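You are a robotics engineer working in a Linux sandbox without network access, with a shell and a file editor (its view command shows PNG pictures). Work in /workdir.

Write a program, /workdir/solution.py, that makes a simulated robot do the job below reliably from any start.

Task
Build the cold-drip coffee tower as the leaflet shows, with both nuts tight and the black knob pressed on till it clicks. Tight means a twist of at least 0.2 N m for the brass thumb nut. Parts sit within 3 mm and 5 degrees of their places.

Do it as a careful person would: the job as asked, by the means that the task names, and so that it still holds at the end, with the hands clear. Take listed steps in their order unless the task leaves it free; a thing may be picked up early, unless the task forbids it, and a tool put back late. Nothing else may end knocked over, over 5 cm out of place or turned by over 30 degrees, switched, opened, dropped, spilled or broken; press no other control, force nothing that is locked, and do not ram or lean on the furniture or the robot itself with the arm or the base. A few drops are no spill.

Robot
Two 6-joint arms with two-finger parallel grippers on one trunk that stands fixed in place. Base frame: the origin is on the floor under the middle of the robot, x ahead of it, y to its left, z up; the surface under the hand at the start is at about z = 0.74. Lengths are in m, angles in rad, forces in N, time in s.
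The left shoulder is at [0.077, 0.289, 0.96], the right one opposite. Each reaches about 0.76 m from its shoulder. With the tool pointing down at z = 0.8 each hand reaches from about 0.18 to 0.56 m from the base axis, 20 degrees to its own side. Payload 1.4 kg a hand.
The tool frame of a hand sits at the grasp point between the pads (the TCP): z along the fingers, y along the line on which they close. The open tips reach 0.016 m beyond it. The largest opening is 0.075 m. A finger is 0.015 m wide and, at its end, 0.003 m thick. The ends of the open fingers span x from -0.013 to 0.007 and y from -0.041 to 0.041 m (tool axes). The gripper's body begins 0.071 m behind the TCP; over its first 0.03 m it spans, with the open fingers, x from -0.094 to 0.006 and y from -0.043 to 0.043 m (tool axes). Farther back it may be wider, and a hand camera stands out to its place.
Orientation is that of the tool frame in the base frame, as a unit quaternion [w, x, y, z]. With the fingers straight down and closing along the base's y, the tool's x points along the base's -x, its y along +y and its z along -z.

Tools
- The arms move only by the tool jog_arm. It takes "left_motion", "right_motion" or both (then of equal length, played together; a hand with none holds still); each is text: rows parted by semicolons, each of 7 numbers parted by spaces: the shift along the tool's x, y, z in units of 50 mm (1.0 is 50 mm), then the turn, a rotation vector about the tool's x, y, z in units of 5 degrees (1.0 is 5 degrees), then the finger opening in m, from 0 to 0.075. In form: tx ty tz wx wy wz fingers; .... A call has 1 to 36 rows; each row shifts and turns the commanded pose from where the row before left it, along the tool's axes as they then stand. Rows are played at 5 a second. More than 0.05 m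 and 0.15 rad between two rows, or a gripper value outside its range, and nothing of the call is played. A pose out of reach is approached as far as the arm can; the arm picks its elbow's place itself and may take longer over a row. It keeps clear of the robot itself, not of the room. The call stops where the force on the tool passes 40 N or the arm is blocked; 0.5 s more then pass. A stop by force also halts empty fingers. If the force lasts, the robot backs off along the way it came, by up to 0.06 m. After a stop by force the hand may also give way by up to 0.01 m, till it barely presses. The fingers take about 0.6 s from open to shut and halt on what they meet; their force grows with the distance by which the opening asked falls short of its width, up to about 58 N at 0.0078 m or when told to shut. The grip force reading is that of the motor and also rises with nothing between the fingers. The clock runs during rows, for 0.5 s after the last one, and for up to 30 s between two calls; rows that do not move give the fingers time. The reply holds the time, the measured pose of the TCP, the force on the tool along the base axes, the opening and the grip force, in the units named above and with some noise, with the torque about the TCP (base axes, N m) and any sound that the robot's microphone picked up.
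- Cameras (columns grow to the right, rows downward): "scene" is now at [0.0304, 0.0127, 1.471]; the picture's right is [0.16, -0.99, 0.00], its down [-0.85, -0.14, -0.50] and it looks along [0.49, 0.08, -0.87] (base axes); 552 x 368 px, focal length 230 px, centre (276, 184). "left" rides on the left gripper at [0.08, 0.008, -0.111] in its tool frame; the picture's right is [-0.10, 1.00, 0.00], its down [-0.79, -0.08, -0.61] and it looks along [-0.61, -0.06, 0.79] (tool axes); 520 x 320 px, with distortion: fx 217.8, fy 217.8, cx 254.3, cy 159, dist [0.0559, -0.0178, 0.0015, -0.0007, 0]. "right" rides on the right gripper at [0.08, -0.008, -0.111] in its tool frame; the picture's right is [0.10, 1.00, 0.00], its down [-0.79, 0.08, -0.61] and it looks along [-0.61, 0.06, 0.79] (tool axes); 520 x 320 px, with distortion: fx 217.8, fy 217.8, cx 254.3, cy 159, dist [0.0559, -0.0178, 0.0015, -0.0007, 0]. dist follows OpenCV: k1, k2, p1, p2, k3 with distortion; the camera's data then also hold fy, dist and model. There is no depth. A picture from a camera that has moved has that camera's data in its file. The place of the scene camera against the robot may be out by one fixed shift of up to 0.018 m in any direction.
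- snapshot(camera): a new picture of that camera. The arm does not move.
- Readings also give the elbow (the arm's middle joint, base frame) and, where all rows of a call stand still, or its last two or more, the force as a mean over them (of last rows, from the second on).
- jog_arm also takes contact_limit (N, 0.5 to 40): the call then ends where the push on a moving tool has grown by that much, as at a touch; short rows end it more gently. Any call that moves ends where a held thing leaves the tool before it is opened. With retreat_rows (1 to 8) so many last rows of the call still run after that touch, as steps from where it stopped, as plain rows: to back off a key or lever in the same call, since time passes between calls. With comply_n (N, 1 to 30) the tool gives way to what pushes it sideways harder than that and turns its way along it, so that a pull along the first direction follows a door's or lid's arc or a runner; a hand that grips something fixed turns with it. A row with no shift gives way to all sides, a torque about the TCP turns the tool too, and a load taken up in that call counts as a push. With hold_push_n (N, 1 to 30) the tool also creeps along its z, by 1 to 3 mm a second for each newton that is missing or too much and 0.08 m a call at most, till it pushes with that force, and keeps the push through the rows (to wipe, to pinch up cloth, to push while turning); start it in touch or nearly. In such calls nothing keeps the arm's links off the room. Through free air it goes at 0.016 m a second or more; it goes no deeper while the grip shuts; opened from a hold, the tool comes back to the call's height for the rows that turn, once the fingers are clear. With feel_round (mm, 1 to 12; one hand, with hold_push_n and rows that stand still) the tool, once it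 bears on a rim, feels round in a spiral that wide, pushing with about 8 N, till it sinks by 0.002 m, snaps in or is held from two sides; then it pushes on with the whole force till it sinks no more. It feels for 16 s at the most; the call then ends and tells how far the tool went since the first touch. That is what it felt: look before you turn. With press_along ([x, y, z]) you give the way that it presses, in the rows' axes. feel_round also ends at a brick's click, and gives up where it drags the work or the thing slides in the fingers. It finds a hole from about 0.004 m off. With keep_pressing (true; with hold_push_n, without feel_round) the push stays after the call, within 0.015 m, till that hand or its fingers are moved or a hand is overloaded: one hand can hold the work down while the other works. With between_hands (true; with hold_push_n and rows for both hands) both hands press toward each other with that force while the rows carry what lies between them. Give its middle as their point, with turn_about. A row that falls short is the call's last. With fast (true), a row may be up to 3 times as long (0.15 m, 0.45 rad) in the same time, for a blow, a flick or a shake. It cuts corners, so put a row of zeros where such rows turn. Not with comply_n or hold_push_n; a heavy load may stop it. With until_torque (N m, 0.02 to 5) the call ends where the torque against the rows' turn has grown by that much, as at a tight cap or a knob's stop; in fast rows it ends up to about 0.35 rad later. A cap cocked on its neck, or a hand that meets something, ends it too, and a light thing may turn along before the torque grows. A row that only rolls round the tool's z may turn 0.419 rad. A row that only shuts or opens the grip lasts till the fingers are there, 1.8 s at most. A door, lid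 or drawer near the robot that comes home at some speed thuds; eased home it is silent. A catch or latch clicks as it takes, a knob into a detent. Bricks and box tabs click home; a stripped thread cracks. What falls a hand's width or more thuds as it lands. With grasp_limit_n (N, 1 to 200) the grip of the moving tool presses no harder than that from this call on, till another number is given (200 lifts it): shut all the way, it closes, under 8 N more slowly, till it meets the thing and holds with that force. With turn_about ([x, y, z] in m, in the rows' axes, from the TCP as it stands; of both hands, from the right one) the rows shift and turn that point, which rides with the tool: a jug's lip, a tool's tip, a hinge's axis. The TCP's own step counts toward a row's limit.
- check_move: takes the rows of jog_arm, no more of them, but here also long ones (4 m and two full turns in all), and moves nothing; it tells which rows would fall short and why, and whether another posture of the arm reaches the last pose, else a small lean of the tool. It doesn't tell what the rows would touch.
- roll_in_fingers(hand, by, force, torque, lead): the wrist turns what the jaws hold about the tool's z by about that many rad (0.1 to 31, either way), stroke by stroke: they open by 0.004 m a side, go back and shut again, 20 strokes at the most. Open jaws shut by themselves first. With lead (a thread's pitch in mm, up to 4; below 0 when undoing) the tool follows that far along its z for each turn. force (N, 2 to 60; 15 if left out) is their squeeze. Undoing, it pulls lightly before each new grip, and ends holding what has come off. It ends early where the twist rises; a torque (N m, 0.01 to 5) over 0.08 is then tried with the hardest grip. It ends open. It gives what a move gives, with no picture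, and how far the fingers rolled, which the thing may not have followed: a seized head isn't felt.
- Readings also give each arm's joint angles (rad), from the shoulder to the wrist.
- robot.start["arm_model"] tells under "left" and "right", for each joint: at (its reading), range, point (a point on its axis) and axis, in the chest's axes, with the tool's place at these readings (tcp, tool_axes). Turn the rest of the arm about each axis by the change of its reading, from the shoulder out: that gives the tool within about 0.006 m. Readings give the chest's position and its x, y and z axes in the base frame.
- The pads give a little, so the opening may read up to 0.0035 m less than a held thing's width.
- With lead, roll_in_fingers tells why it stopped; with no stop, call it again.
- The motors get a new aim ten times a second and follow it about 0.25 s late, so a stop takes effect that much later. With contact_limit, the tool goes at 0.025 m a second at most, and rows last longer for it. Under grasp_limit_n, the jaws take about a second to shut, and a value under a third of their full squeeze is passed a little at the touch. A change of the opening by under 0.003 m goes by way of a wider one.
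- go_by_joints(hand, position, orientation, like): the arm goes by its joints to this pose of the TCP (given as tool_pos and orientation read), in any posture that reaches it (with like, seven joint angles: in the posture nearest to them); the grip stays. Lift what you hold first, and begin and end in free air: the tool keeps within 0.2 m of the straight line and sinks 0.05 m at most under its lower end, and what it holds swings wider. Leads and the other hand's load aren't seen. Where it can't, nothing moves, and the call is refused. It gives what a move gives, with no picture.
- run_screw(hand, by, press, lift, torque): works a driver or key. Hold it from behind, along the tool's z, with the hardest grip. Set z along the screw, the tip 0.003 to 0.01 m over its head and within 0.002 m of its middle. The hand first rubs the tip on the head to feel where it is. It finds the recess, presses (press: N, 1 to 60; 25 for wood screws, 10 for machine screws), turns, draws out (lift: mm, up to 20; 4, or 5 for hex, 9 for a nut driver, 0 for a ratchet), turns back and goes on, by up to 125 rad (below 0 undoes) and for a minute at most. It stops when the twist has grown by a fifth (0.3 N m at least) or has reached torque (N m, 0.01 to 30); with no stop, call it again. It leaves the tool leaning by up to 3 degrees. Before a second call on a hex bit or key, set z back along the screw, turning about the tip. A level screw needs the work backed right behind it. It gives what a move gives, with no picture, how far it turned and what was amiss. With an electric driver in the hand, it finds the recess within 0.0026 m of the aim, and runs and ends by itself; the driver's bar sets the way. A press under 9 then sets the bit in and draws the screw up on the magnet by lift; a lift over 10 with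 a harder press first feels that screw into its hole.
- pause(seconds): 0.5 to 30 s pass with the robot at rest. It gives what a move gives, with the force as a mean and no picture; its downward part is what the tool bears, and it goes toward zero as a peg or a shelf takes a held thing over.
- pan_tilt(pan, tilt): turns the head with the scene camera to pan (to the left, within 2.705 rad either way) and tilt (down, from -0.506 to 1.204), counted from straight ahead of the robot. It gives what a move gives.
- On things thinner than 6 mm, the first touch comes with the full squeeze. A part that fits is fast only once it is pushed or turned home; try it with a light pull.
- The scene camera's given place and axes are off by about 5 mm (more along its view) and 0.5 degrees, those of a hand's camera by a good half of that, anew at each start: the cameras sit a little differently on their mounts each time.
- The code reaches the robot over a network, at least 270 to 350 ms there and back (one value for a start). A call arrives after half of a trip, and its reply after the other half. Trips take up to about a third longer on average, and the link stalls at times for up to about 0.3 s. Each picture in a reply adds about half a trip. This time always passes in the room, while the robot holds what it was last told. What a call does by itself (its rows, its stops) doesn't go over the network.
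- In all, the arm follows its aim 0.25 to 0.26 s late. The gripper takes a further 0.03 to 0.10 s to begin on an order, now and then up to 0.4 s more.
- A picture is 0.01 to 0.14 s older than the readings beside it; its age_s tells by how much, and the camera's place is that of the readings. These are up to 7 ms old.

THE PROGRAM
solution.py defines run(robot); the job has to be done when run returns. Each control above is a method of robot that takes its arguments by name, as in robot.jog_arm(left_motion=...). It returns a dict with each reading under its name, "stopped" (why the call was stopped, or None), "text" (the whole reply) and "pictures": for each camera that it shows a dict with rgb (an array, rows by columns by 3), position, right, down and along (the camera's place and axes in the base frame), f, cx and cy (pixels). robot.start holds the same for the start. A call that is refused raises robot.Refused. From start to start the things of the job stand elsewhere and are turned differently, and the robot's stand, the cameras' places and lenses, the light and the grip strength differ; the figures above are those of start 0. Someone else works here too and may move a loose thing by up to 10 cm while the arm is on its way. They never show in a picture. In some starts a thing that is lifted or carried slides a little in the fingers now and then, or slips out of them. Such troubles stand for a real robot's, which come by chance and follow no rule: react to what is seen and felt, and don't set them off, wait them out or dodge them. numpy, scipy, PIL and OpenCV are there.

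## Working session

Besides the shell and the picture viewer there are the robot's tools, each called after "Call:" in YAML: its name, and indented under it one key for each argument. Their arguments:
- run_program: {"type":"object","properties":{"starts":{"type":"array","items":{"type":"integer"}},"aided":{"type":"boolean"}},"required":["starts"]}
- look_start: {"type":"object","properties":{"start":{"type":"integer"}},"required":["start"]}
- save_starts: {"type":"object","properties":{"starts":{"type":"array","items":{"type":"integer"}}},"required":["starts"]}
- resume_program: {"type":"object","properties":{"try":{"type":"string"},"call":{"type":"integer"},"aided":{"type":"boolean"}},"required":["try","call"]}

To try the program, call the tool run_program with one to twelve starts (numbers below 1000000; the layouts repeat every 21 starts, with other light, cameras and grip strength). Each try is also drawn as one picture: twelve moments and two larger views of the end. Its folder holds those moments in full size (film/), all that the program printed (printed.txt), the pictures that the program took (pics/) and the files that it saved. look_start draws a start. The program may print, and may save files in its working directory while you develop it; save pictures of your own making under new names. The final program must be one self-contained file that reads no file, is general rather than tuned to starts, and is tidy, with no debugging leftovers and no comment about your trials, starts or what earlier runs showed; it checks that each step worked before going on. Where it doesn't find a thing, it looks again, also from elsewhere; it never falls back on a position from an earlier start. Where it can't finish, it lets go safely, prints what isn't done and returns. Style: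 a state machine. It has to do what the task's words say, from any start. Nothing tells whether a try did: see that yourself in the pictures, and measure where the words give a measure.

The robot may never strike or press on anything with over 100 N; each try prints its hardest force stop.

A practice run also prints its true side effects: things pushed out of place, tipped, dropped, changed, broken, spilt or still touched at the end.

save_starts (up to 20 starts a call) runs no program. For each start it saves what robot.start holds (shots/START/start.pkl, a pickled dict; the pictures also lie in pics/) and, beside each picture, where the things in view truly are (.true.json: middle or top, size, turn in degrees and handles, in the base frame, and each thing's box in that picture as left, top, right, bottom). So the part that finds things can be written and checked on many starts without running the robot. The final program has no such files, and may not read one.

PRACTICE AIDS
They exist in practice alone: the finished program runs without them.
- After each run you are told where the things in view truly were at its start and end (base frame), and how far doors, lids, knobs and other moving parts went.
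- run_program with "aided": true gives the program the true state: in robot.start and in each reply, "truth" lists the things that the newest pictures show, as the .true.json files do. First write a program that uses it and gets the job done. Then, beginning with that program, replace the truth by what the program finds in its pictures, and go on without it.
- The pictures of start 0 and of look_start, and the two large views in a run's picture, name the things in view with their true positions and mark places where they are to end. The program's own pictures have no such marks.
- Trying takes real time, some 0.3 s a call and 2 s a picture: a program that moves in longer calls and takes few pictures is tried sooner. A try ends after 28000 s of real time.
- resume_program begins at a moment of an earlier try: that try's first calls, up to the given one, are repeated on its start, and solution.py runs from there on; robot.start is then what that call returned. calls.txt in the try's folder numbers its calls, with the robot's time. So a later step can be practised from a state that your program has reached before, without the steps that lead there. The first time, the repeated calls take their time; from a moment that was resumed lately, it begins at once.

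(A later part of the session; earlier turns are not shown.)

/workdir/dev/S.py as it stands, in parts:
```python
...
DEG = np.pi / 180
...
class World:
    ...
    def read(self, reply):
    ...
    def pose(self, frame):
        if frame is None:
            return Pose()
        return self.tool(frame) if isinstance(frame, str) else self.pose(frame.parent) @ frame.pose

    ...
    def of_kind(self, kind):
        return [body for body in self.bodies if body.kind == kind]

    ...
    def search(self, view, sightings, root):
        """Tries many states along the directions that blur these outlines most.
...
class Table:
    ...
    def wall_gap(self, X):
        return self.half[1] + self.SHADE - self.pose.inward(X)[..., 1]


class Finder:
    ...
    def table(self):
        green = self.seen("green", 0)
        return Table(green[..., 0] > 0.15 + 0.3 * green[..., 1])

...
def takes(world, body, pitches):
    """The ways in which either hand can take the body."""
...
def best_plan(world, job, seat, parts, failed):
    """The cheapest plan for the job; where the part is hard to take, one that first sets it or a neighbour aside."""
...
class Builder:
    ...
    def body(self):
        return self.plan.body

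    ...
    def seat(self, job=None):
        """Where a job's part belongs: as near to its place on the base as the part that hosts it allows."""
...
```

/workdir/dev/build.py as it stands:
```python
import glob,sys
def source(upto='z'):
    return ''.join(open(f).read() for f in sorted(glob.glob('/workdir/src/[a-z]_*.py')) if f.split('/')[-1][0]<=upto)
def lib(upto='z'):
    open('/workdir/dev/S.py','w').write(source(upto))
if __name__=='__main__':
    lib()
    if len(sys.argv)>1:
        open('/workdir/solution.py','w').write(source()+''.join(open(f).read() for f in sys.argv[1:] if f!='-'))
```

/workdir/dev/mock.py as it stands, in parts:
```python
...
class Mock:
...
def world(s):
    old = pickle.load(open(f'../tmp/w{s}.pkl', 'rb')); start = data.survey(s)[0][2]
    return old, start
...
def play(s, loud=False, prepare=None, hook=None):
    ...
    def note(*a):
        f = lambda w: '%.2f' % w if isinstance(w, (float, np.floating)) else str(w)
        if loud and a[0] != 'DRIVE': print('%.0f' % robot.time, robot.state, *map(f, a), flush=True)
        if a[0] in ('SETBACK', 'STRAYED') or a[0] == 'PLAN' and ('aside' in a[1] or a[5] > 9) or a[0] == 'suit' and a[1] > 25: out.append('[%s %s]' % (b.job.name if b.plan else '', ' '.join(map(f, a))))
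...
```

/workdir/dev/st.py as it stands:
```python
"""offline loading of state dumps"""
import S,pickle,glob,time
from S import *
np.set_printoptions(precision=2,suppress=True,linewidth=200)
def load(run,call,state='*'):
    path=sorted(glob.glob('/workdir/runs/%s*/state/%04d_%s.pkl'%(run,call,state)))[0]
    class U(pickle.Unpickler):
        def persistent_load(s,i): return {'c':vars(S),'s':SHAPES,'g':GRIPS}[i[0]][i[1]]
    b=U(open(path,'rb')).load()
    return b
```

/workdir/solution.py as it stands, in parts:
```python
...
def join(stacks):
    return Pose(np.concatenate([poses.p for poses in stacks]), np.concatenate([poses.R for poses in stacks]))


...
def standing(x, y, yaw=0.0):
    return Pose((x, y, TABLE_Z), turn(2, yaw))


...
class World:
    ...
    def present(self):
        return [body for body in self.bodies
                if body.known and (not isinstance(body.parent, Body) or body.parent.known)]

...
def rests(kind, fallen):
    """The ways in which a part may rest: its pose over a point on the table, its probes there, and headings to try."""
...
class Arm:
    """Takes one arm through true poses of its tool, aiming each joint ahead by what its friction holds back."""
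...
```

```bash
cd /workdir/dev; cat l2.py | head -50; ls ../runs/040_start53/state ../runs/040_start54/state; python3 show.py 040_start53 52-54 raw; cp ../tmp/a.png ../tmp/a1.png
```

```text
from st import *
import sys,glob,re
S.note=lambda *a:None
run=sys.argv[1]; rng=np.random.default_rng(int(sys.argv[2]))
log=open(glob.glob('/workdir/runs/%s*/log.txt'%run)[0]).read()
for name in sys.argv[3:]:
    m=re.search(r'^(\d+) \d+ PLAN %s'%name,log,re.M)
    if not m: continue
    for trial in range(8):
        b=load(run,int(m[1]),'choose'); w=b.world
        job=next(j for j in b.jobs if not j.done); seat=b.seat(job)
        body=[x for x in w.present() if x.kind==job.kind and not x.built][0]
        rest=rests(job.kind,True)[-1][0]
        for _ in range(200):
            x,y,h=rng.uniform(.27,.56),rng.uniform(-.15,.4),rng.uniform(-np.pi,np.pi)
            if job.kind=='pillar': h/=2
            X=np.array([[x,y,TABLE_Z+z] for z in (.005,.03)])
            room=min(p.distance(q.inward(X)).min() for _,p,q in w.pieces([o for o in w.present() if o is not body]))
            if room>height_of(body)/2+.008 and w.table.inside(X).min()>.04: break
        body.parent,body.pose=None,standing(x,y,h)@rest
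        out=[]; t=time.time()
        for step in range(4):
            parts=[body]
            p=best_plan(w,job,seat,parts,[])
            if p is None: out.append('NONE'); break
            out.append('%s %s %d c%.1f/%.1f'%(p.job.name,p.hand[0],p.pitch/DEG,p.take_cost,p.cost))
            if not p.job.spot: break
            p.body.parent,p.body.pose=None,p.job.spot
        print(job.kind,'%.2f %.2f h%d'%(x,y,h/DEG),out,'%.0fs'%(time.time()-t),flush=True)
../runs/040_start53/state:
0000_survey.pkl
0015_choose.pkl
0016_approach.pkl
0025_grasp.pkl
0030_carry.pkl
0034_recover.pkl
0036_choose.pkl
0036_survey.pkl
0054_choose.pkl
0054_survey.pkl
0072_choose.pkl
0072_survey.pkl
0091_choose.pkl
0091_survey.pkl
0109_choose.pkl
0109_let_go.pkl
0109_withdraw.pkl
0114_report.pkl

../runs/040_start54/state:
0000_survey.pkl
0015_choose.pkl
0016_approach.pkl
0023_grasp.pkl
0026_carry.pkl
0030_recover.pkl
0032_choose.pkl
0032_survey.pkl
0050_choose.pkl
0050_survey.pkl
0069_choose.pkl
0069_survey.pkl
0088_choose.pkl
0088_survey.pkl
0107_choose.pkl
0107_let_go.pkl
0107_withdraw.pkl
0112_report.pkl
```

View /workdir/runs/040_start54/film.png

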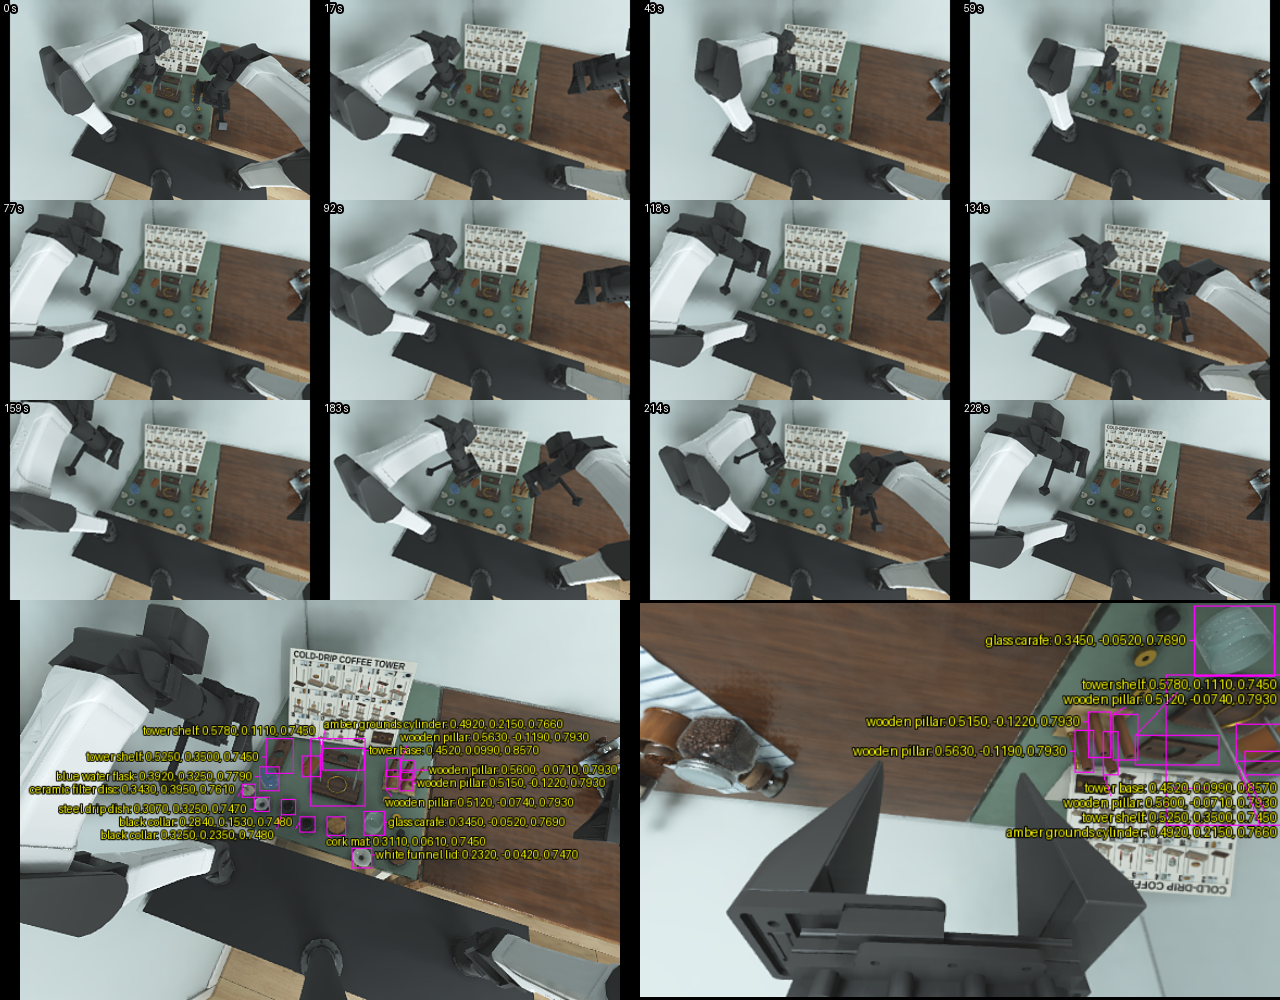

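```bash
cd /workdir/dev; cat > l3.py <<'EOF'
from st import *
import sys,glob,re
S.note=lambda *a:None
for s,name,call in ((53,'water flask',54),(54,'amber cylinder',50)):
    t=load('040_start%d'%s,call,'choose'); kind=t.jobs[0].kind; pose=t.world.of_kind(kind)[0].pose
    log=open('/workdir/runs/038_start%d/log.txt'%s).read(); m=re.search(r'^(\d+) \d+ PLAN %s'%name,log,re.M)
    b=load('038_start%d'%s,int(m[1]),'choose'); w=b.world
    job=next(j for j in b.jobs if not j.done); seat=b.seat(job); body=w.of_kind(kind)[0]; body.parent,body.pose=None,pose
    print(kind,pose.p,pose.R[:,2], 'wall', w.table.wall_gap(pose.p))
    print(' takes',[(k.hand[0],round(k.pitch/DEG),round(k.yaws[0]/DEG),round(k.costs[0],1)) for k in takes(w,body,np.arange(-130,131,10)*DEG)])
    for step in range(4):
        p=best_plan(w,job,seat,[body],[])
        if p is None: print('NONE'); break
        print('%s %s %d c%.1f/%.1f'%(p.job.name,p.hand[0],p.pitch/DEG,p.take_cost,p.cost))
        if not p.job.spot: break
        p.body.parent,p.body.pose=None,p.job.spot
EOF
OMP_NUM_THREADS=1 python3 l3.py & sed 's/\[-1\]\[0\]/[1][0]/' l2.py > l4.py; OMP_NUM_THREADS=1 timeout 100 python3 l4.py 038_start52 1 "water flask" "amber" > ../tmp/l4.txt; wait; cat ../tmp/l4.txt
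```

```text
flask [0.39 0.33 0.77] [-0.69  0.72  0.  ] wall 0.11360165945579115
 takes [('l', -130, 314, np.float64(0.3)), ('l', -120, 314, np.float64(0.2)), ('l', -110, 314, np.float64(0.7))]
flask turned l -110 c0.7/13.6
water flask l 55 c0.9/1.4
amber [0.46 0.22 0.77] [ 0.97 -0.23  0.  ] wall 0.22564358281086905
 takes []
NONE
flask 0.42 0.37 h-128 ['water flask l 20 c1.4/1.9'] 1s
flask 0.55 0.02 h-27 ['NONE'] 1s
flask 0.51 0.08 h17 ['NONE'] 1s
flask 0.28 0.26 h13 ['water flask l 29 c0.1/0.3'] 1s
flask 0.37 0.28 h-70 ['water flask l 55 c0.5/1.0'] 1s
flask 0.40 -0.08 h-34 ['water flask r 40 c0.3/0.7'] 1s
flask 0.55 0.25 h14 ['water flask l 55 c0.2/0.7'] 1s
flask 0.35 -0.06 h169 ['water flask l -40 c0.2/1.6'] 1s
amber 0.31 0.30 h65 ['amber cylinder l 59 c0.5/1.2'] 1s
amber 0.33 0.20 h109 ['amber cylinder l 20 c2.1/2.4'] 1s
amber 0.53 0.08 h32 ['NONE'] 1s
amber 0.28 0.22 h150 ['amber aside l -45 c0.4/3.9', 'amber cylinder l 14 c0.1/0.4'] 14s
amber 0.34 0.27 h-103 ['amber cylinder l 25 c1.2/1.6'] 1s
amber 0.32 0.06 h-65 ['amber cylinder l 90 c7.5/9.6'] 2s
amber 0.47 -0.05 h-37 ['amber cylinder r 59 c0.7/1.5'] 1s
amber 0.27 -0.01 h-28 ['amber cylinder l 50 c0.3/0.9'] 2s
```

```bash
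cd /workdir/dev; cat > m3.py <<'EOF'
import mock, S
from mock import *
S.Arm.load = lambda s, *a: np.zeros(6)
def prep(b):
    b.jobs=[j for j in b.jobs if j.name in ('water flask',)]
    w=b.world
    for x in w.present():
        if x.kind in ('amber','filter','dish','collar','shelf','cork','carafe','funnel','nut'): x.known=False
    f=w.of_kind('flask')[0]; f.pose=standing(0.38,0.33,134*DEG)@rests('flask',True)[-1][0]
play(11,True,prep)
EOF
OMP_NUM_THREADS=1 timeout 200 python3 m3.py 2>&1 | grep -v -E "grasp miss|align" | cut -c1-170; cat > clean.py <<'EOF'
"""writes the final solution.py: the sources without the note() calls"""
import ast, sys, build
src = build.source(); tree = ast.parse(src); drop = set()
for node in ast.walk(tree):
    if isinstance(node, ast.Expr) and isinstance(node.value, ast.Call) and getattr(node.value.func, 'id', '') == 'note':
        drop |= set(range(node.lineno, node.end_lineno + 1))
    if isinstance(node, ast.FunctionDef) and node.name == 'note':
        drop |= set(range(node.lineno, node.end_lineno + 3))
out = ''.join(l for i, l in enumerate(src.splitlines(True), 1) if i not in drop)
assert 'note' not in out, [l for l in out.split('\n') if 'note' in l]
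compile(out, 'solution.py', 'exec')
open(sys.argv[1] if len(sys.argv) > 1 else '/workdir/solution.py', 'w').write(out)
print(len(out.split('\n')), 'lines; longest', max(map(len, out.split('\n'))))
EOF
python3 clean.py ../tmp/clean.py; python3 -m pyflakes ../tmp/clean.py 2>&1 | head; sed -n 1,45p ../tmp/clean.py
```

```text
0 choose PLAN flask turned left -110 0.18 13.09 314 314 0
17 approach approach 0.80
24 grasp width 58.00 0.0
45 choose PLAN water flask left 60 0.31 0.94 -60 -35 0
60 approach approach 0.80
67 grasp width 58.00 0.0
70 carry suit 0.13 1 -34.76
84 carry carry 0.80 [-2.5  2.3 33.1] [55.5  0.5 33.2] 3.14
84 carry suit 0.13 1 -34.76
94 enter enter [-0.1 -0.6 -3.7] [0. 0. 0.]
96 enter press [ 0.1  0.1 -7.9] [0. 0. 0.]
98 lower lower [0.1 0.1 2.1] [0. 0. 0.]
100 lower lower2 [0.1 0.2 0.1] [0. 0. 0.]
102 centre centre [0.1 0.2 0.1]
103 release release 74.00 74.00
109 check CHECK water flask 0.80 [ 0.1 -0.1 -0. ] 0.05 0.80
water flask: seated at 107 s, 0.2 mm and 0.1 degrees from its place
121 report FINAL ('water flask', array([ 0.1, -0.2]))
The tower is built, both nuts are tight and the knob is pressed home.
== 11 cpu 6 sim 121 [flask turned PLAN flask turned left -110 0.18 13.09 314 314 0] {}
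2877 lines; longest 131
python3.13: No module named pyflakes
"""Builds the cold-drip coffee tower.

One Kalman filter holds the arms' calibration and the pose of every part; it is fed by fitting the parts'
outlines to the pictures. A planner picks hand and grasp for each part, and a state machine takes the parts
through grasp, carry, seat and check in the leaflet's order. Lengths are in m, except in the shape tables (mm).
"""
import os
from itertools import product

os.environ.setdefault("OPENBLAS_NUM_THREADS", "1")

import cv2
import numpy as np
from scipy.sparse.csgraph import dijkstra
from scipy.spatial import ConvexHull
from scipy.spatial.transform import Rotation

cv2.setNumThreads(1)

MM = 1e-3
DEG = np.pi / 180
TABLE_Z = 0.74
UP = np.array([0.0, 0.0, 1.0])
SIDE = {"left": 1, "right": -1}
OTHER = {"left": "right", "right": "left"}


class Trouble(Exception):
    """A step did not work as meant."""


class Blocked(Trouble):
    """An arm met something in its way."""


class Slipped(Trouble):
    """What the fingers held has left them."""


# ---------------------------------------------------------------- frames

def norm(v):
    return np.linalg.norm(v, axis=-1)
```

```bash
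cd /workdir/dev; : > x.py; python3 build.py harness.py x.py; cp -r ../src ../tmp/src_run041
```

```text
(no output)
```

Call:
run_program:
  starts: [56,57,58,62]

```text
start 56: the program ran to its end; ended at 2250 s after 924 calls; force stops 0; side effects: none; picture: runs/041_start56/film.png
truly, at the start (base frame, m): tower base middle [0.45, 0.08, 0.857], turned -91.0 degrees; cork mat middle [0.295, 0.06, 0.745], turned -90.0 degrees; glass carafe middle [0.379, -0.062, 0.769], turned -87.0 degrees; white funnel lid middle [0.298, -0.021, 0.747], turned -101.0 degrees; wooden pillar middle [0.509, -0.061, 0.793], turned -85.0 degrees; wooden pillar middle [0.513, -0.109, 0.793], turned -85.0 degrees; wooden pillar middle [0.557, -0.058, 0.793], turned -85.0 degrees; wooden pillar middle [0.561, -0.105, 0.793], turned -85.0 degrees; tower shelf middle [0.549, 0.072, 0.745], turned -93.0 degrees; black collar middle [0.328, 0.133, 0.748], turned -89.0 degrees; tower shelf middle [0.562, 0.293, 0.745], turned 101.0 degrees; black collar middle [0.243, 0.208, 0.748], turned 86.0 degrees; amber grounds cylinder middle [0.357, 0.24, 0.773], turned 51.0 degrees; ceramic filter disc middle [0.47, 0.32, 0.761], turned -23.0 degrees; steel drip dish middle [0.27, 0.345, 0.747], turned 32.0 degrees; blue water flask middle [0.368, 0.358, 0.779], turned -161.0 degrees
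truly, at the end (base frame, m): tower base middle [0.45, 0.08, 0.857], turned -91.0 degrees; cork mat middle [0.451, 0.08, 0.763], turned -149.0 degrees; glass carafe middle [0.451, 0.081, 0.797], turned -40.0 degrees; white funnel lid middle [0.45, 0.08, 0.826], turned -48.0 degrees; wooden pillar middle [0.449, 0.021, 0.803], turned -71.0 degrees; wooden pillar middle [0.452, 0.141, 0.803], turned -58.0 degrees; wooden pillar middle [0.45, 0.021, 0.903], turned -80.0 degrees; wooden pillar middle [0.452, 0.141, 0.903], turned -68.0 degrees; tower shelf middle [0.451, 0.081, 0.953], turned -91.0 degrees; black collar middle [0.451, 0.08, 0.858], turned -10.0 degrees; tower shelf middle [0.45, 0.08, 0.853], turned 89.0 degrees; black collar middle [0.451, 0.081, 0.958], turned 61.0 degrees; amber grounds cylinder middle [0.451, 0.08, 0.883], turned -22.0 degrees; steel drip dish middle [0.451, 0.081, 0.917], turned -108.0 degrees; blue water flask middle [0.45, 0.082, 0.989], turned 168.0 degrees; wooden flask lid middle [0.451, 0.081, 1.029], turned -152.0 degrees
cork mat: seated at 95 s, 0.9 mm and 0.8 degrees from its place
Setback in state check: the carafe does not sit right
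carafe: seated at 215 s, 0.6 mm and 0.6 degrees from its place
funnel lid: seated at 307 s, 0.4 mm and 1.1 degrees from its place
lower pillar 1: seated at 401 s, 0.9 mm and 0.8 degrees from its place
lower pillar 2: seated at 493 s, 0.6 mm and 1.0 degrees from its place
lower shelf: seated at 586 s, 1.5 mm and 1.3 degrees from its place
lower collar: seated at 658 s, 0.5 mm and 0.5 degrees from its place
amber cylinder: seated at 728 s, 0.9 mm and 1.3 degrees from its place
filter disc: seated at 800 s, 1.2 mm and 0.9 degrees from its place
drip dish: seated at 883 s, 2.6 mm and 4.1 degrees from its place
upper pillar 1: seated at 981 s, 0.8 mm and 0.4 degrees from its place
upper pillar 2: seated at 1052 s, 1.3 mm and 0.3 degrees from its place
upper shelf: seated at 1133 s, 0.6 mm and 0.1 degrees from its place
nut 1: tightened with 0.33 N m
nut 1: seated at 1537 s, 0.9 mm and 0.4 degrees from its place
nut 2: tightened with 0.34 N m
nut 2: seated at 1910 s, 1.1 mm and 0.2 degrees from its place
upper collar: seated at 1977 s, 0.6 mm and 0.1 degrees from its place
water flask: seated at 2041 s, 0.6 mm and 0.5 degrees from its place
needle: seated at 2111 s, 1.9 mm and 1.1 degrees from its place
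wooden lid: seated at 2170 s, 1.8 mm and 1.3 degrees from its place
knob: clicked
knob: seated at 2237 s, 0.8 mm and 0.8 degrees from its place
The tower is built, both nuts are tight and the knob is pressed home.

start 57: the program ran to its end; ended at 2501 s after 1038 calls; force stops 0; side effects: none; picture: runs/041_start57/film.png
truly, at the start (base frame, m): tower base middle [0.447, 0.131, 0.857], turned -91.0 degrees; cork mat middle [0.339, 0.149, 0.745], turned -77.0 degrees; glass carafe middle [0.431, -0.011, 0.769], turned -112.0 degrees; white funnel lid middle [0.339, 0.014, 0.747], turned -97.0 degrees; wooden pillar middle [0.607, -0.008, 0.793], turned -107.0 degrees; wooden pillar middle [0.593, -0.054, 0.793], turned -107.0 degrees; wooden pillar middle [0.653, -0.022, 0.793], turned -107.0 degrees; wooden pillar middle [0.639, -0.068, 0.793], turned -107.0 degrees; tower shelf middle [0.608, 0.113, 0.745], turned -85.0 degrees; black collar middle [0.468, 0.262, 0.748], turned 5.0 degrees; tower shelf middle [0.566, 0.291, 0.745], turned -95.0 degrees; black collar middle [0.341, 0.427, 0.748], turned 70.0 degrees; amber grounds cylinder middle [0.348, 0.233, 0.773], turned -82.0 degrees; ceramic filter disc middle [0.446, 0.454, 0.761], turned -42.0 degrees; steel drip dish middle [0.36, 0.327, 0.747], turned 116.0 degrees; blue water flask middle [0.587, 0.417, 0.779], turned 89.0 degrees
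truly, at the end (base frame, m): tower base middle [0.446, 0.133, 0.857], turned -91.0 degrees; cork mat middle [0.447, 0.133, 0.763], turned -12.0 degrees; glass carafe middle [0.445, 0.133, 0.797], turned -83.0 degrees; white funnel lid middle [0.445, 0.133, 0.826], turned -50.0 degrees; wooden pillar middle [0.445, 0.073, 0.803], turned -41.0 degrees; wooden pillar middle [0.446, 0.073, 0.903], turned -81.0 degrees; wooden pillar middle [0.447, 0.193, 0.803], turned -55.0 degrees; wooden pillar middle [0.448, 0.193, 0.903], turned -55.0 degrees; tower shelf middle [0.447, 0.133, 0.953], turned -91.0 degrees; black collar middle [0.447, 0.133, 0.958], turned 71.0 degrees; tower shelf middle [0.446, 0.133, 0.853], turned -91.0 degrees; black collar middle [0.446, 0.133, 0.858], turned 8.0 degrees; amber grounds cylinder middle [0.445, 0.132, 0.883], turned -144.0 degrees; ceramic filter disc middle [0.444, 0.131, 0.891], turned -122.0 degrees; steel drip dish middle [0.445, 0.133, 0.917], turned 31.0 degrees; blue water flask middle [0.446, 0.134, 0.989], turned 16.0 degrees
cork mat: seated at 113 s, 1.1 mm and 0.9 degrees from its place
carafe: seated at 199 s, 1.8 mm and 0.3 degrees from its place
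funnel lid: seated at 292 s, 1.5 mm and 0.5 degrees from its place
lower pillar 1: seated at 379 s, 0.2 mm and 0.2 degrees from its place
lower pillar 2: seated at 474 s, 0.5 mm and 0.6 degrees from its place
lower shelf: seated at 578 s, 1.1 mm and 1.4 degrees from its place
lower collar: seated at 649 s, 1.4 mm and 0.5 degrees from its place
amber cylinder: seated at 724 s, 0.9 mm and 1.2 degrees from its place
filter disc: seated at 802 s, 1.8 mm and 0.4 degrees from its place
drip dish: seated at 866 s, 1.7 mm and 0.4 degrees from its place
amber cylinder: seated at 910 s, 1.7 mm and 0.4 degrees from its place
upper pillar 1: seated at 983 s, 0.4 mm and 0.3 degrees from its place
upper pillar 2: seated at 1065 s, 0.2 mm and 0.1 degrees from its place
amber cylinder: seated at 1110 s, 1.6 mm and 0.3 degrees from its place
upper shelf: seated at 1294 s, 0.6 mm and 0.1 degrees from its place
nut 1: tightened with 0.34 N m
nut 1: seated at 1687 s, 0.5 mm and 0.3 degrees from its place
Setback in state tighten: the fingers missed the nut
nut 2: tightened with 0.33 N m
nut 2: seated at 2116 s, 0.3 mm and 0.5 degrees from its place
upper collar: seated at 2184 s, 0.9 mm and 0.3 degrees from its place
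water flask: seated at 2267 s, 0.9 mm and 0.2 degrees from its place
needle: seated at 2359 s, 2.6 mm and 0.7 degrees from its place
wooden lid: seated at 2421 s, 1.5 mm and 0.6 degrees from its place
knob: clicked
knob: seated at 2488 s, 1.3 mm and 0.8 degrees from its place
The tower is built, both nuts are tight and the knob is pressed home.

start 58: the program ran to its end; ended at 1519 s after 779 calls; force stops 0; side effects: none; picture: runs/041_start58/film.png
truly, at the start (base frame, m): tower base middle [0.437, 0.148, 0.857], turned -85.0 degrees; cork mat middle [0.285, 0.133, 0.745], turned 3.0 degrees; glass carafe middle [0.388, 0.016, 0.769], turned -87.0 degrees; white funnel lid middle [0.29, 0.018, 0.747], turned -90.0 degrees; wooden pillar middle [0.497, -0.031, 0.793], turned -101.0 degrees; wooden pillar middle [0.487, -0.078, 0.793], turned -101.0 degrees; wooden pillar middle [0.544, -0.041, 0.793], turned -101.0 degrees; wooden pillar middle [0.534, -0.088, 0.793], turned -101.0 degrees; tower shelf middle [0.598, 0.192, 0.745], turned 103.0 degrees; black collar middle [0.268, 0.444, 0.748], turned -156.0 degrees; tower shelf middle [0.59, 0.376, 0.745], turned -107.0 degrees; black collar middle [0.252, 0.336, 0.748], turned -148.0 degrees; amber grounds cylinder middle [0.298, 0.228, 0.773], turned 30.0 degrees; ceramic filter disc middle [0.39, 0.333, 0.761], turned 175.0 degrees; steel drip dish middle [0.473, 0.35, 0.747], turned 80.0 degrees; blue water flask middle [0.391, 0.415, 0.779], turned -90.0 degrees
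truly, at the end (base frame, m): tower base middle [0.435, 0.148, 0.857], turned -85.0 degrees; cork mat middle [0.436, 0.148, 0.763], turned -51.0 degrees; glass carafe middle [0.434, 0.15, 0.797], turned -127.0 degrees; white funnel lid middle [0.434, 0.149, 0.826], turned -125.0 degrees; wooden pillar middle [0.503, -0.022, 0.793], turned -108.0 degrees; wooden pillar middle [0.393, -0.047, 0.785], turned -115.0 degrees; wooden pillar middle [0.549, -0.035, 0.793], turned -108.0 degrees; wooden pillar middle [0.536, -0.081, 0.793], turned -108.0 degrees; tower shelf middle [0.598, 0.192, 0.745], turned 103.0 degrees; black collar middle [0.268, 0.444, 0.748], turned -156.0 degrees; tower shelf middle [0.59, 0.376, 0.745], turned -107.0 degrees; black collar middle [0.252, 0.336, 0.748], turned -148.0 degrees; amber grounds cylinder middle [0.298, 0.228, 0.773], turned 30.0 degrees; ceramic filter disc middle [0.39, 0.333, 0.761], turned 175.0 degrees; steel drip dish middle [0.473, 0.35, 0.747], turned 80.0 degrees; blue water flask middle [0.391, 0.415, 0.779], turned -90.0 degrees
Setback in state grasp: the fingers did not close on the cork
Setback in state check: the cork mat does not sit right
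Setback in state check: the cork mat does not sit right
cork mat: seated at 218 s, 6.1 mm and 3.4 degrees from its place
Setback in state approach: the carafe is not where it was
Setback in state grasp: the right hand has lost its hold
Setback in state approach: the carafe is not where it was
carafe: seated at 642 s, 2.3 mm and 1.7 degrees from its place
Setback in state approach: the funnel is not where it was
funnel lid: seated at 866 s, 1.6 mm and 2.7 degrees from its place
Setback in state approach: the pillar is not where it was
Setback in state peck: the lower pillar 1 does not go in
Setback in state peck: the lower pillar 1 does not go in
Setback in state release: the left arm is held back
Setback in state revisit: the left arm is held back
Setback in state revisit: the left arm is held back
Setback in state revisit: the left arm is held back
Setback in state withdraw: the left arm is held back
Not done: lower pillar 1, lower pillar 2, lower shelf, lower collar, amber cylinder, filter disc, drip dish, upper pillar 1, upper pillar 2, upper shelf, nut 1, nut 2, upper collar, water flask, needle, wooden lid, knob

start 62: the program ran to its end; ended at 1254 s after 560 calls; force stops 0; side effects: none; picture: runs/041_start62/film.png
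truly, at the start (base frame, m): tower base middle [0.387, 0.094, 0.857], turned -91.0 degrees; cork mat middle [0.221, 0.126, 0.745], turned 49.0 degrees; glass carafe middle [0.31, -0.057, 0.769], turned -103.0 degrees; white funnel lid middle [0.218, -0.049, 0.747], turned -38.0 degrees; wooden pillar middle [0.48, -0.075, 0.793], turned -80.0 degrees; wooden pillar middle [0.488, -0.122, 0.793], turned -80.0 degrees; wooden pillar middle [0.527, -0.067, 0.793], turned -80.0 degrees; wooden pillar middle [0.535, -0.114, 0.793], turned -80.0 degrees; tower shelf middle [0.541, 0.072, 0.745], turned -89.0 degrees; black collar middle [0.223, 0.219, 0.748], turned 13.0 degrees; tower shelf middle [0.529, 0.255, 0.745], turned -79.0 degrees; black collar middle [0.254, 0.389, 0.748], turned -74.0 degrees; amber grounds cylinder middle [0.32, 0.22, 0.773], turned -89.0 degrees; ceramic filter disc middle [0.412, 0.222, 0.761], turned -99.0 degrees; steel drip dish middle [0.284, 0.307, 0.747], turned -71.0 degrees; blue water flask middle [0.391, 0.323, 0.779], turned 144.0 degrees
truly, at the end (base frame, m): tower base middle [0.387, 0.094, 0.857], turned -91.0 degrees; cork mat middle [0.388, 0.094, 0.763], turned 102.0 degrees; glass carafe middle [0.387, 0.094, 0.797], turned -51.0 degrees; white funnel lid middle [0.388, 0.095, 0.826], turned -11.0 degrees; wooden pillar middle [0.429, -0.099, 0.748], turned -145.0 degrees; wooden pillar middle [0.485, -0.123, 0.793], turned -78.0 degrees; wooden pillar middle [0.387, 0.035, 0.803], turned -2.0 degrees; wooden pillar middle [0.388, 0.154, 0.803], turned 24.0 degrees; tower shelf middle [0.541, 0.072, 0.745], turned -89.0 degrees; black collar middle [0.223, 0.219, 0.748], turned 13.0 degrees; tower shelf middle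 [0.387, 0.095, 0.853], turned -91.0 degrees; black collar middle [0.387, 0.095, 0.858], turned -158.0 degrees; amber grounds cylinder middle [0.386, 0.094, 0.883], turned -131.0 degrees; ceramic filter disc middle [0.387, 0.095, 0.891], turned -88.0 degrees; steel drip dish middle [0.386, 0.094, 0.917], turned -144.0 degrees; blue water flask middle [0.391, 0.323, 0.779], turned 144.0 degrees
cork mat: seated at 103 s, 0.9 mm and 1.0 degrees from its place
carafe: seated at 193 s, 0.1 mm and 0.4 degrees from its place
funnel lid: seated at 276 s, 0.5 mm and 0.2 degrees from its place
Setback in state carry: the right hand has lost its hold
lower pillar 1: seated at 465 s, 0.8 mm and 2.8 degrees from its place
Setback in state approach: the pillar is not where it was
lower pillar 2: seated at 613 s, 1.7 mm and 0.7 degrees from its place
lower shelf: seated at 715 s, 0.6 mm and 0.4 degrees from its place
lower collar: seated at 795 s, 1.1 mm and 0.6 degrees from its place
amber cylinder: seated at 869 s, 1.9 mm and 0.8 degrees from its place
filter disc: seated at 942 s, 1.6 mm and 1.5 degrees from its place
drip dish: seated at 1029 s, 0.3 mm and 0.6 degrees from its place
amber cylinder: seated at 1078 s, 1.8 mm and 1.6 degrees from its place
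Setback in state approach: the pillar is not where it was
Not done: upper pillar 1, upper pillar 2, upper shelf, nut 1, nut 2, upper collar, water flask, needle, wooden lid, knob
```

```bash
cd /workdir; ls runs | tail -8; wc -l src/*; cut -c1-220 runs/041_start58/log.txt | head -150
```

```text
040_start52
040_start53
040_start54
040_start55
041_start56
041_start57
041_start58
041_start62
   214 src/a_math.py
   198 src/b_shapes.py
   100 src/c_parts.py
   118 src/d_view.py
   370 src/e_world.py
   259 src/f_find.py
   212 src/g_room.py
   214 src/h_arm.py
   381 src/i_plan.py
    93 src/j_eyes.py
   755 src/k_build.py
  2914 total
7 9 find leaflet 0.42 0.41 0.31 [702.   86.9 740. ] 0.00
7 9 find base 0.47 0.37 0.35 [464.3 153.3 740. ] 0.00
7 9 find rack 0.48 0.41 0.39 [541.3 -56.4 740. ] 0.00
7 9 find shelf 0.68 0.53 0.50 [627.6 196.5 740. ] 0.00
7 9 find shelf 0.50 0.44 0.40 [618.2 380.7 740. ] 0.00
7 9 find flask 0.54 0.46 0.46 [416.4 423.7 740. ] 0.00
7 9 find amber 0.60 0.53 0.48 [322.1 232.5 740. ] 0.00
7 9 find cork 0.44 0.42 0.42 [308.2 138.4 740. ] 0.00
7 9 find lid 0.55 0.41 0.36 [274.8 -59.2 740. ] 0.00
7 9 find funnel 0.74 0.47 0.32 [313.9  22.3 740. ] 0.00
7 9 find dish 0.64 0.09 0.09 [500.4 356.4 740. ] 0.00
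7 9 find filter 0.56 [416.8 341.1 740. ] 0.00
7 9 find collar 0.53 0.37 0.29 [293.8 451.7 740. ] 0.00
7 9 find collar 0.42 0.29 [276.5 341.4 740. ] 0.00
7 9 find nut 0.60 0.60 [335.9 -65.  740. ] 0.00
7 9 find nut 0.60 [ 352.  -138.2  740. ] 0.00
7 9 find knob 0.51 0.00 [ 437.5 -123.8  740. ] 0.00
7 9 find carafe 0.60 0.55 0.40 [414.3  21.  740. ] 0.00
15 29 PLAN cork mat left 10 0.15 2.82 -54 5 0
21 43 amiss base 0.34
21 43 MOVED base [-12.5  -8.8   0. ] 0.58
21 43 amiss shelf 0.33
21 43 MOVED shelf [-11.3  -7.8  -0. ] 0.78
21 43 amiss cork 0.30
21 43 MOVED cork [-6.  -9.6  0. ] 0.60
21 43 approach 0.60
21 43 PLAN cork mat left 10 0.16 2.82 -60 5 0
26 52 amiss nut 0.19
26 52 MOVED nut [-7.4 -4.6  0. ] 0.69
26 52 amiss nut 0.24
26 52 MOVED nut [-6.7 -5.1  0. ] 0.58
26 52 amiss carafe 0.26
26 52 MOVED carafe [-9.6 -5.6 -0. ] 0.69
26 52 approach 0.52
26 52 PLAN cork mat left 10 0.16 2.82 -60 5 0
33 64 amiss amber 0.05
33 64 find amber 0.30 0.28 0.08 [302.6 225.4 740. ] 0.00
33 64 MOVED amber [-12.   -5.5  -0. ] 0.58
33 64 amiss funnel 0.23
33 64 MOVED funnel [-8.8 -2.1 -0. ] 0.83
33 64 approach 0.56
33 64 PLAN cork mat left 10 0.15 2.82 -60 5 0
40 77 approach 0.54
41 80 grasp miss [ 0.6  0.7 -1.4]
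42 82 grasp miss [ 0.1  0.6 -0.2]
43 88 width 0.00 0.0
43 88 SETBACK grasp the fingers did not close on the cork 
45 90 PLAN cork mat right 45 0.22 3.20 66 5 0
53 112 amiss amber 0.35
53 112 MOVED amber [7.2 3.8 0.1] 0.59
53 112 amiss cork 0.33
53 112 MOVED cork [1.6 7.7 0. ] 0.66
53 112 approach 0.66
53 112 PLAN cork mat right 45 0.19 3.17 66 5 0
60 124 amiss collar 0.21
60 124 find collar 0.16 0.15 0.13 [272.3 306.5 740. ] 0.00
60 124 approach 0.53
61 128 grasp miss [ 0.4  0.8 -1.3]
62 130 grasp miss [-0.5 -1.5 -2.1]
63 131 grasp miss [-0.1 -0.6 -0.1]
64 134 width 58.30 16.5
65 136 suit 9.17 1 5.00
70 151 amiss rack 0.39
70 151 MOVED rack [-9.  17.6 -0. ] 0.54
70 151 amiss shelf 0.27
70 151 find shelf 0.28 0.27 0.17 [598. 203. 740.] 0.00
70 151 MOVED shelf [-4.2 16.  -0.3] 0.53
70 151 amiss amber 0.23
70 151 find amber None None
70 151 amiss lid 0.20
70 151 MOVED lid [-2.3 11.7 -0. ] 0.56
70 151 amiss funnel 0.29
70 151 MOVED funnel [ 2.9 12.5 -0. ] 0.55
70 151 amiss filter 0.08
70 151 MOVED filter [-8.9  2.6 -0. ] 0.67
70 151 amiss collar 0.33
70 151 find collar 0.31 0.11 0.08 [266.  339.7 740. ] 0.00
70 151 amiss nut 0.36
70 151 MOVED nut [ 3.9 15.3 -0. ] 0.56
70 151 amiss carafe 0.29
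70 151 find carafe 0.26 0.24 0.22 [400.7  40.4 740. ] 0.00
70 151 MOVED carafe [ 3.4 23.2 -0.1] 0.62
70 151 carry 0.51 [ -6.2   2.6 146.7] [16.8  0.  21.7] 1.31
70 151 suit 7.50 0 5.01
74 163 amiss amber 0.23
74 163 MOVED amber [-1.7  4.9 -0. ] 0.58
74 163 amiss collar 0.26
74 163 find collar 0.33 0.11 0.10 [265.4 340.1 740. ] 0.00
74 163 amiss carafe 0.11
74 163 find carafe 0.18 0.14 0.13 [419.7   4.8 740. ] 0.00
74 163 suit 6.96 0 5.00
77 167 amiss collar 0.25
77 167 find collar 0.33 0.09 0.08 [265.7 339.7 740. ] 0.00
77 167 amiss carafe 0.05
77 167 find carafe 0.21 0.20 0.14 [400.6  19.7 740. ] 0.00
77 167 align 0.60 [-1.3  2.2 10. ] 0.31 [ 0.  11.2  0.  -5.9 11.9  0. ] [0.4 0.4 0.5]
78 171 align 0.60 [-1.3  2.   9.6] 0.44 [ 0.  10.6  0.  -5.9 11.6  0. ] [0.4 0.5 0.5]
79 173 align 0.60 [-1.3  2.   9.7] 0.44 [ 0.  10.6  0.  -6.  11.6  0. ] [0.4 0.5 0.6]
80 174 align 0.60 [-1.1  2.1  9.7] 0.43 [ 0.  10.4  0.  -5.2 11.   0. ] [0.4 0.5 0.6]
81 176 align 0.60 [-1.   2.   9.8] 0.48 [ 0.  10.4  0.  -5.  10.1  0. ] [0.4 0.5 0.6]
82 178 align 0.60 [-0.1  2.1 10.4] 0.57 [ 0.  10.6  0.  -2.3  6.7  0. ] [0.5 0.5 0.6]
83 179 align 0.60 [-0.3  2.2 10.4] 0.62 [ 0.  10.8  0.  -2.7  7.7  0. ] [0.5 0.5 0.6]
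84 181 align 0.60 [-0.4  2.4 10.4] 0.55 [ 0.  11.   0.  -2.6  8.5  0. ] [0.5 0.5 0.6]
86 185 enter [-1.7 -0.6 -5.2] [-1.8  0.   1.6]
87 187 press [-0.9  1.9 -4.5] [0.2 4.7 0.1]
89 190 release 60.40 60.90
95 200 amiss collar 0.24
95 200 find collar 0.36 0.13 0.07 [265.8 339.6 740. ] 0.00
95 200 amiss carafe 0.05
95 200 find carafe 0.22 0.21 0.18 [400.3  19.8 740. ] 0.00
95 200 CHECK cork mat 0.48 [ 4.7  0.3 -4.4] 1.80 0.57
95 200 SETBACK check the cork mat does not sit right 
101 208 amiss collar 0.25
101 208 find collar 0.30 0.13 0.09 [265.8 339.6 740. ] 0.00
101 208 amiss carafe 0.04
101 208 find carafe 0.18 0.15 0.11 [395.6  22.9 740. ] 0.00
101 208 revisit 0.35 [-1.1  5.1 -5.4] 2.01
103 208 amiss collar 0.26
103 208 find collar 0.33 0.16 0.10 [265.5 338.5 740. ] 0.00
103 208 amiss carafe 0.04
103 208 find carafe 0.22 0.15 0.13 [395.9  22.8 740. ] 0.00
103 208 CHECK cork mat 0.57 [ 3.2  0.  -5.1] 3.87 0.61
103 208 SETBACK check the cork mat does not sit right 
109 218 amiss collar 0.24
109 218 find collar 0.32 0.14 0.11 [266.1 338.5 740. ] 0.00
109 218 amiss carafe 0.06
109 218 find carafe 0.25 0.21 0.17 [395.3  24.4 740. ] 0.00
109 218 revisit 0.51 [ 0.4  3.3 -4.8] 3.32
111 218 amiss collar 0.23
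111 218 find collar 0.30 0.15 0.10 [265.7 338.6 740. ] 0.00
111 218 amiss carafe 0.05
111 218 find carafe 0.18 0.14 0.12 [396.8  21.6 740. ] 0.00
111 218 CHECK cork mat 0.52 [ 3.4 -1.  -5. ] 3.36 0.54
111 218 PLAN carafe left 60 0.81 2.05 -30 5 0
119 244 amiss rack 0.26
119 244 find rack 0.24 0.21 0.21 [510.5 -52.  740. ] 0.00
119 244 amiss carafe 0.22
119 244 MOVED carafe [  7.  -15.9  -0. ] 0.78
119 244 approach 0.78
119 244 PLAN carafe left 60 0.56 1.79 -42 5 0
126 257 amiss rack 0.26
126 257 MOVED rack [  9.2 -13.6  -0. ] 0.62
126 257 approach 0.80
126 257 PLAN carafe left 60 0.56 1.79 -42 5 0
135 273 amiss rack 0.32
135 273 MOVED rack [ -8.8 -13.8  -0. ] 0.58
135 273 amiss nut 0.19
135 273 find nut 0.42 [323.9 -86.1 740. ] 0.00
135 273 amiss nut 0.25
135 273 find nut 0.41 0.33 [323.8 -87.  740. ] 0.00
```

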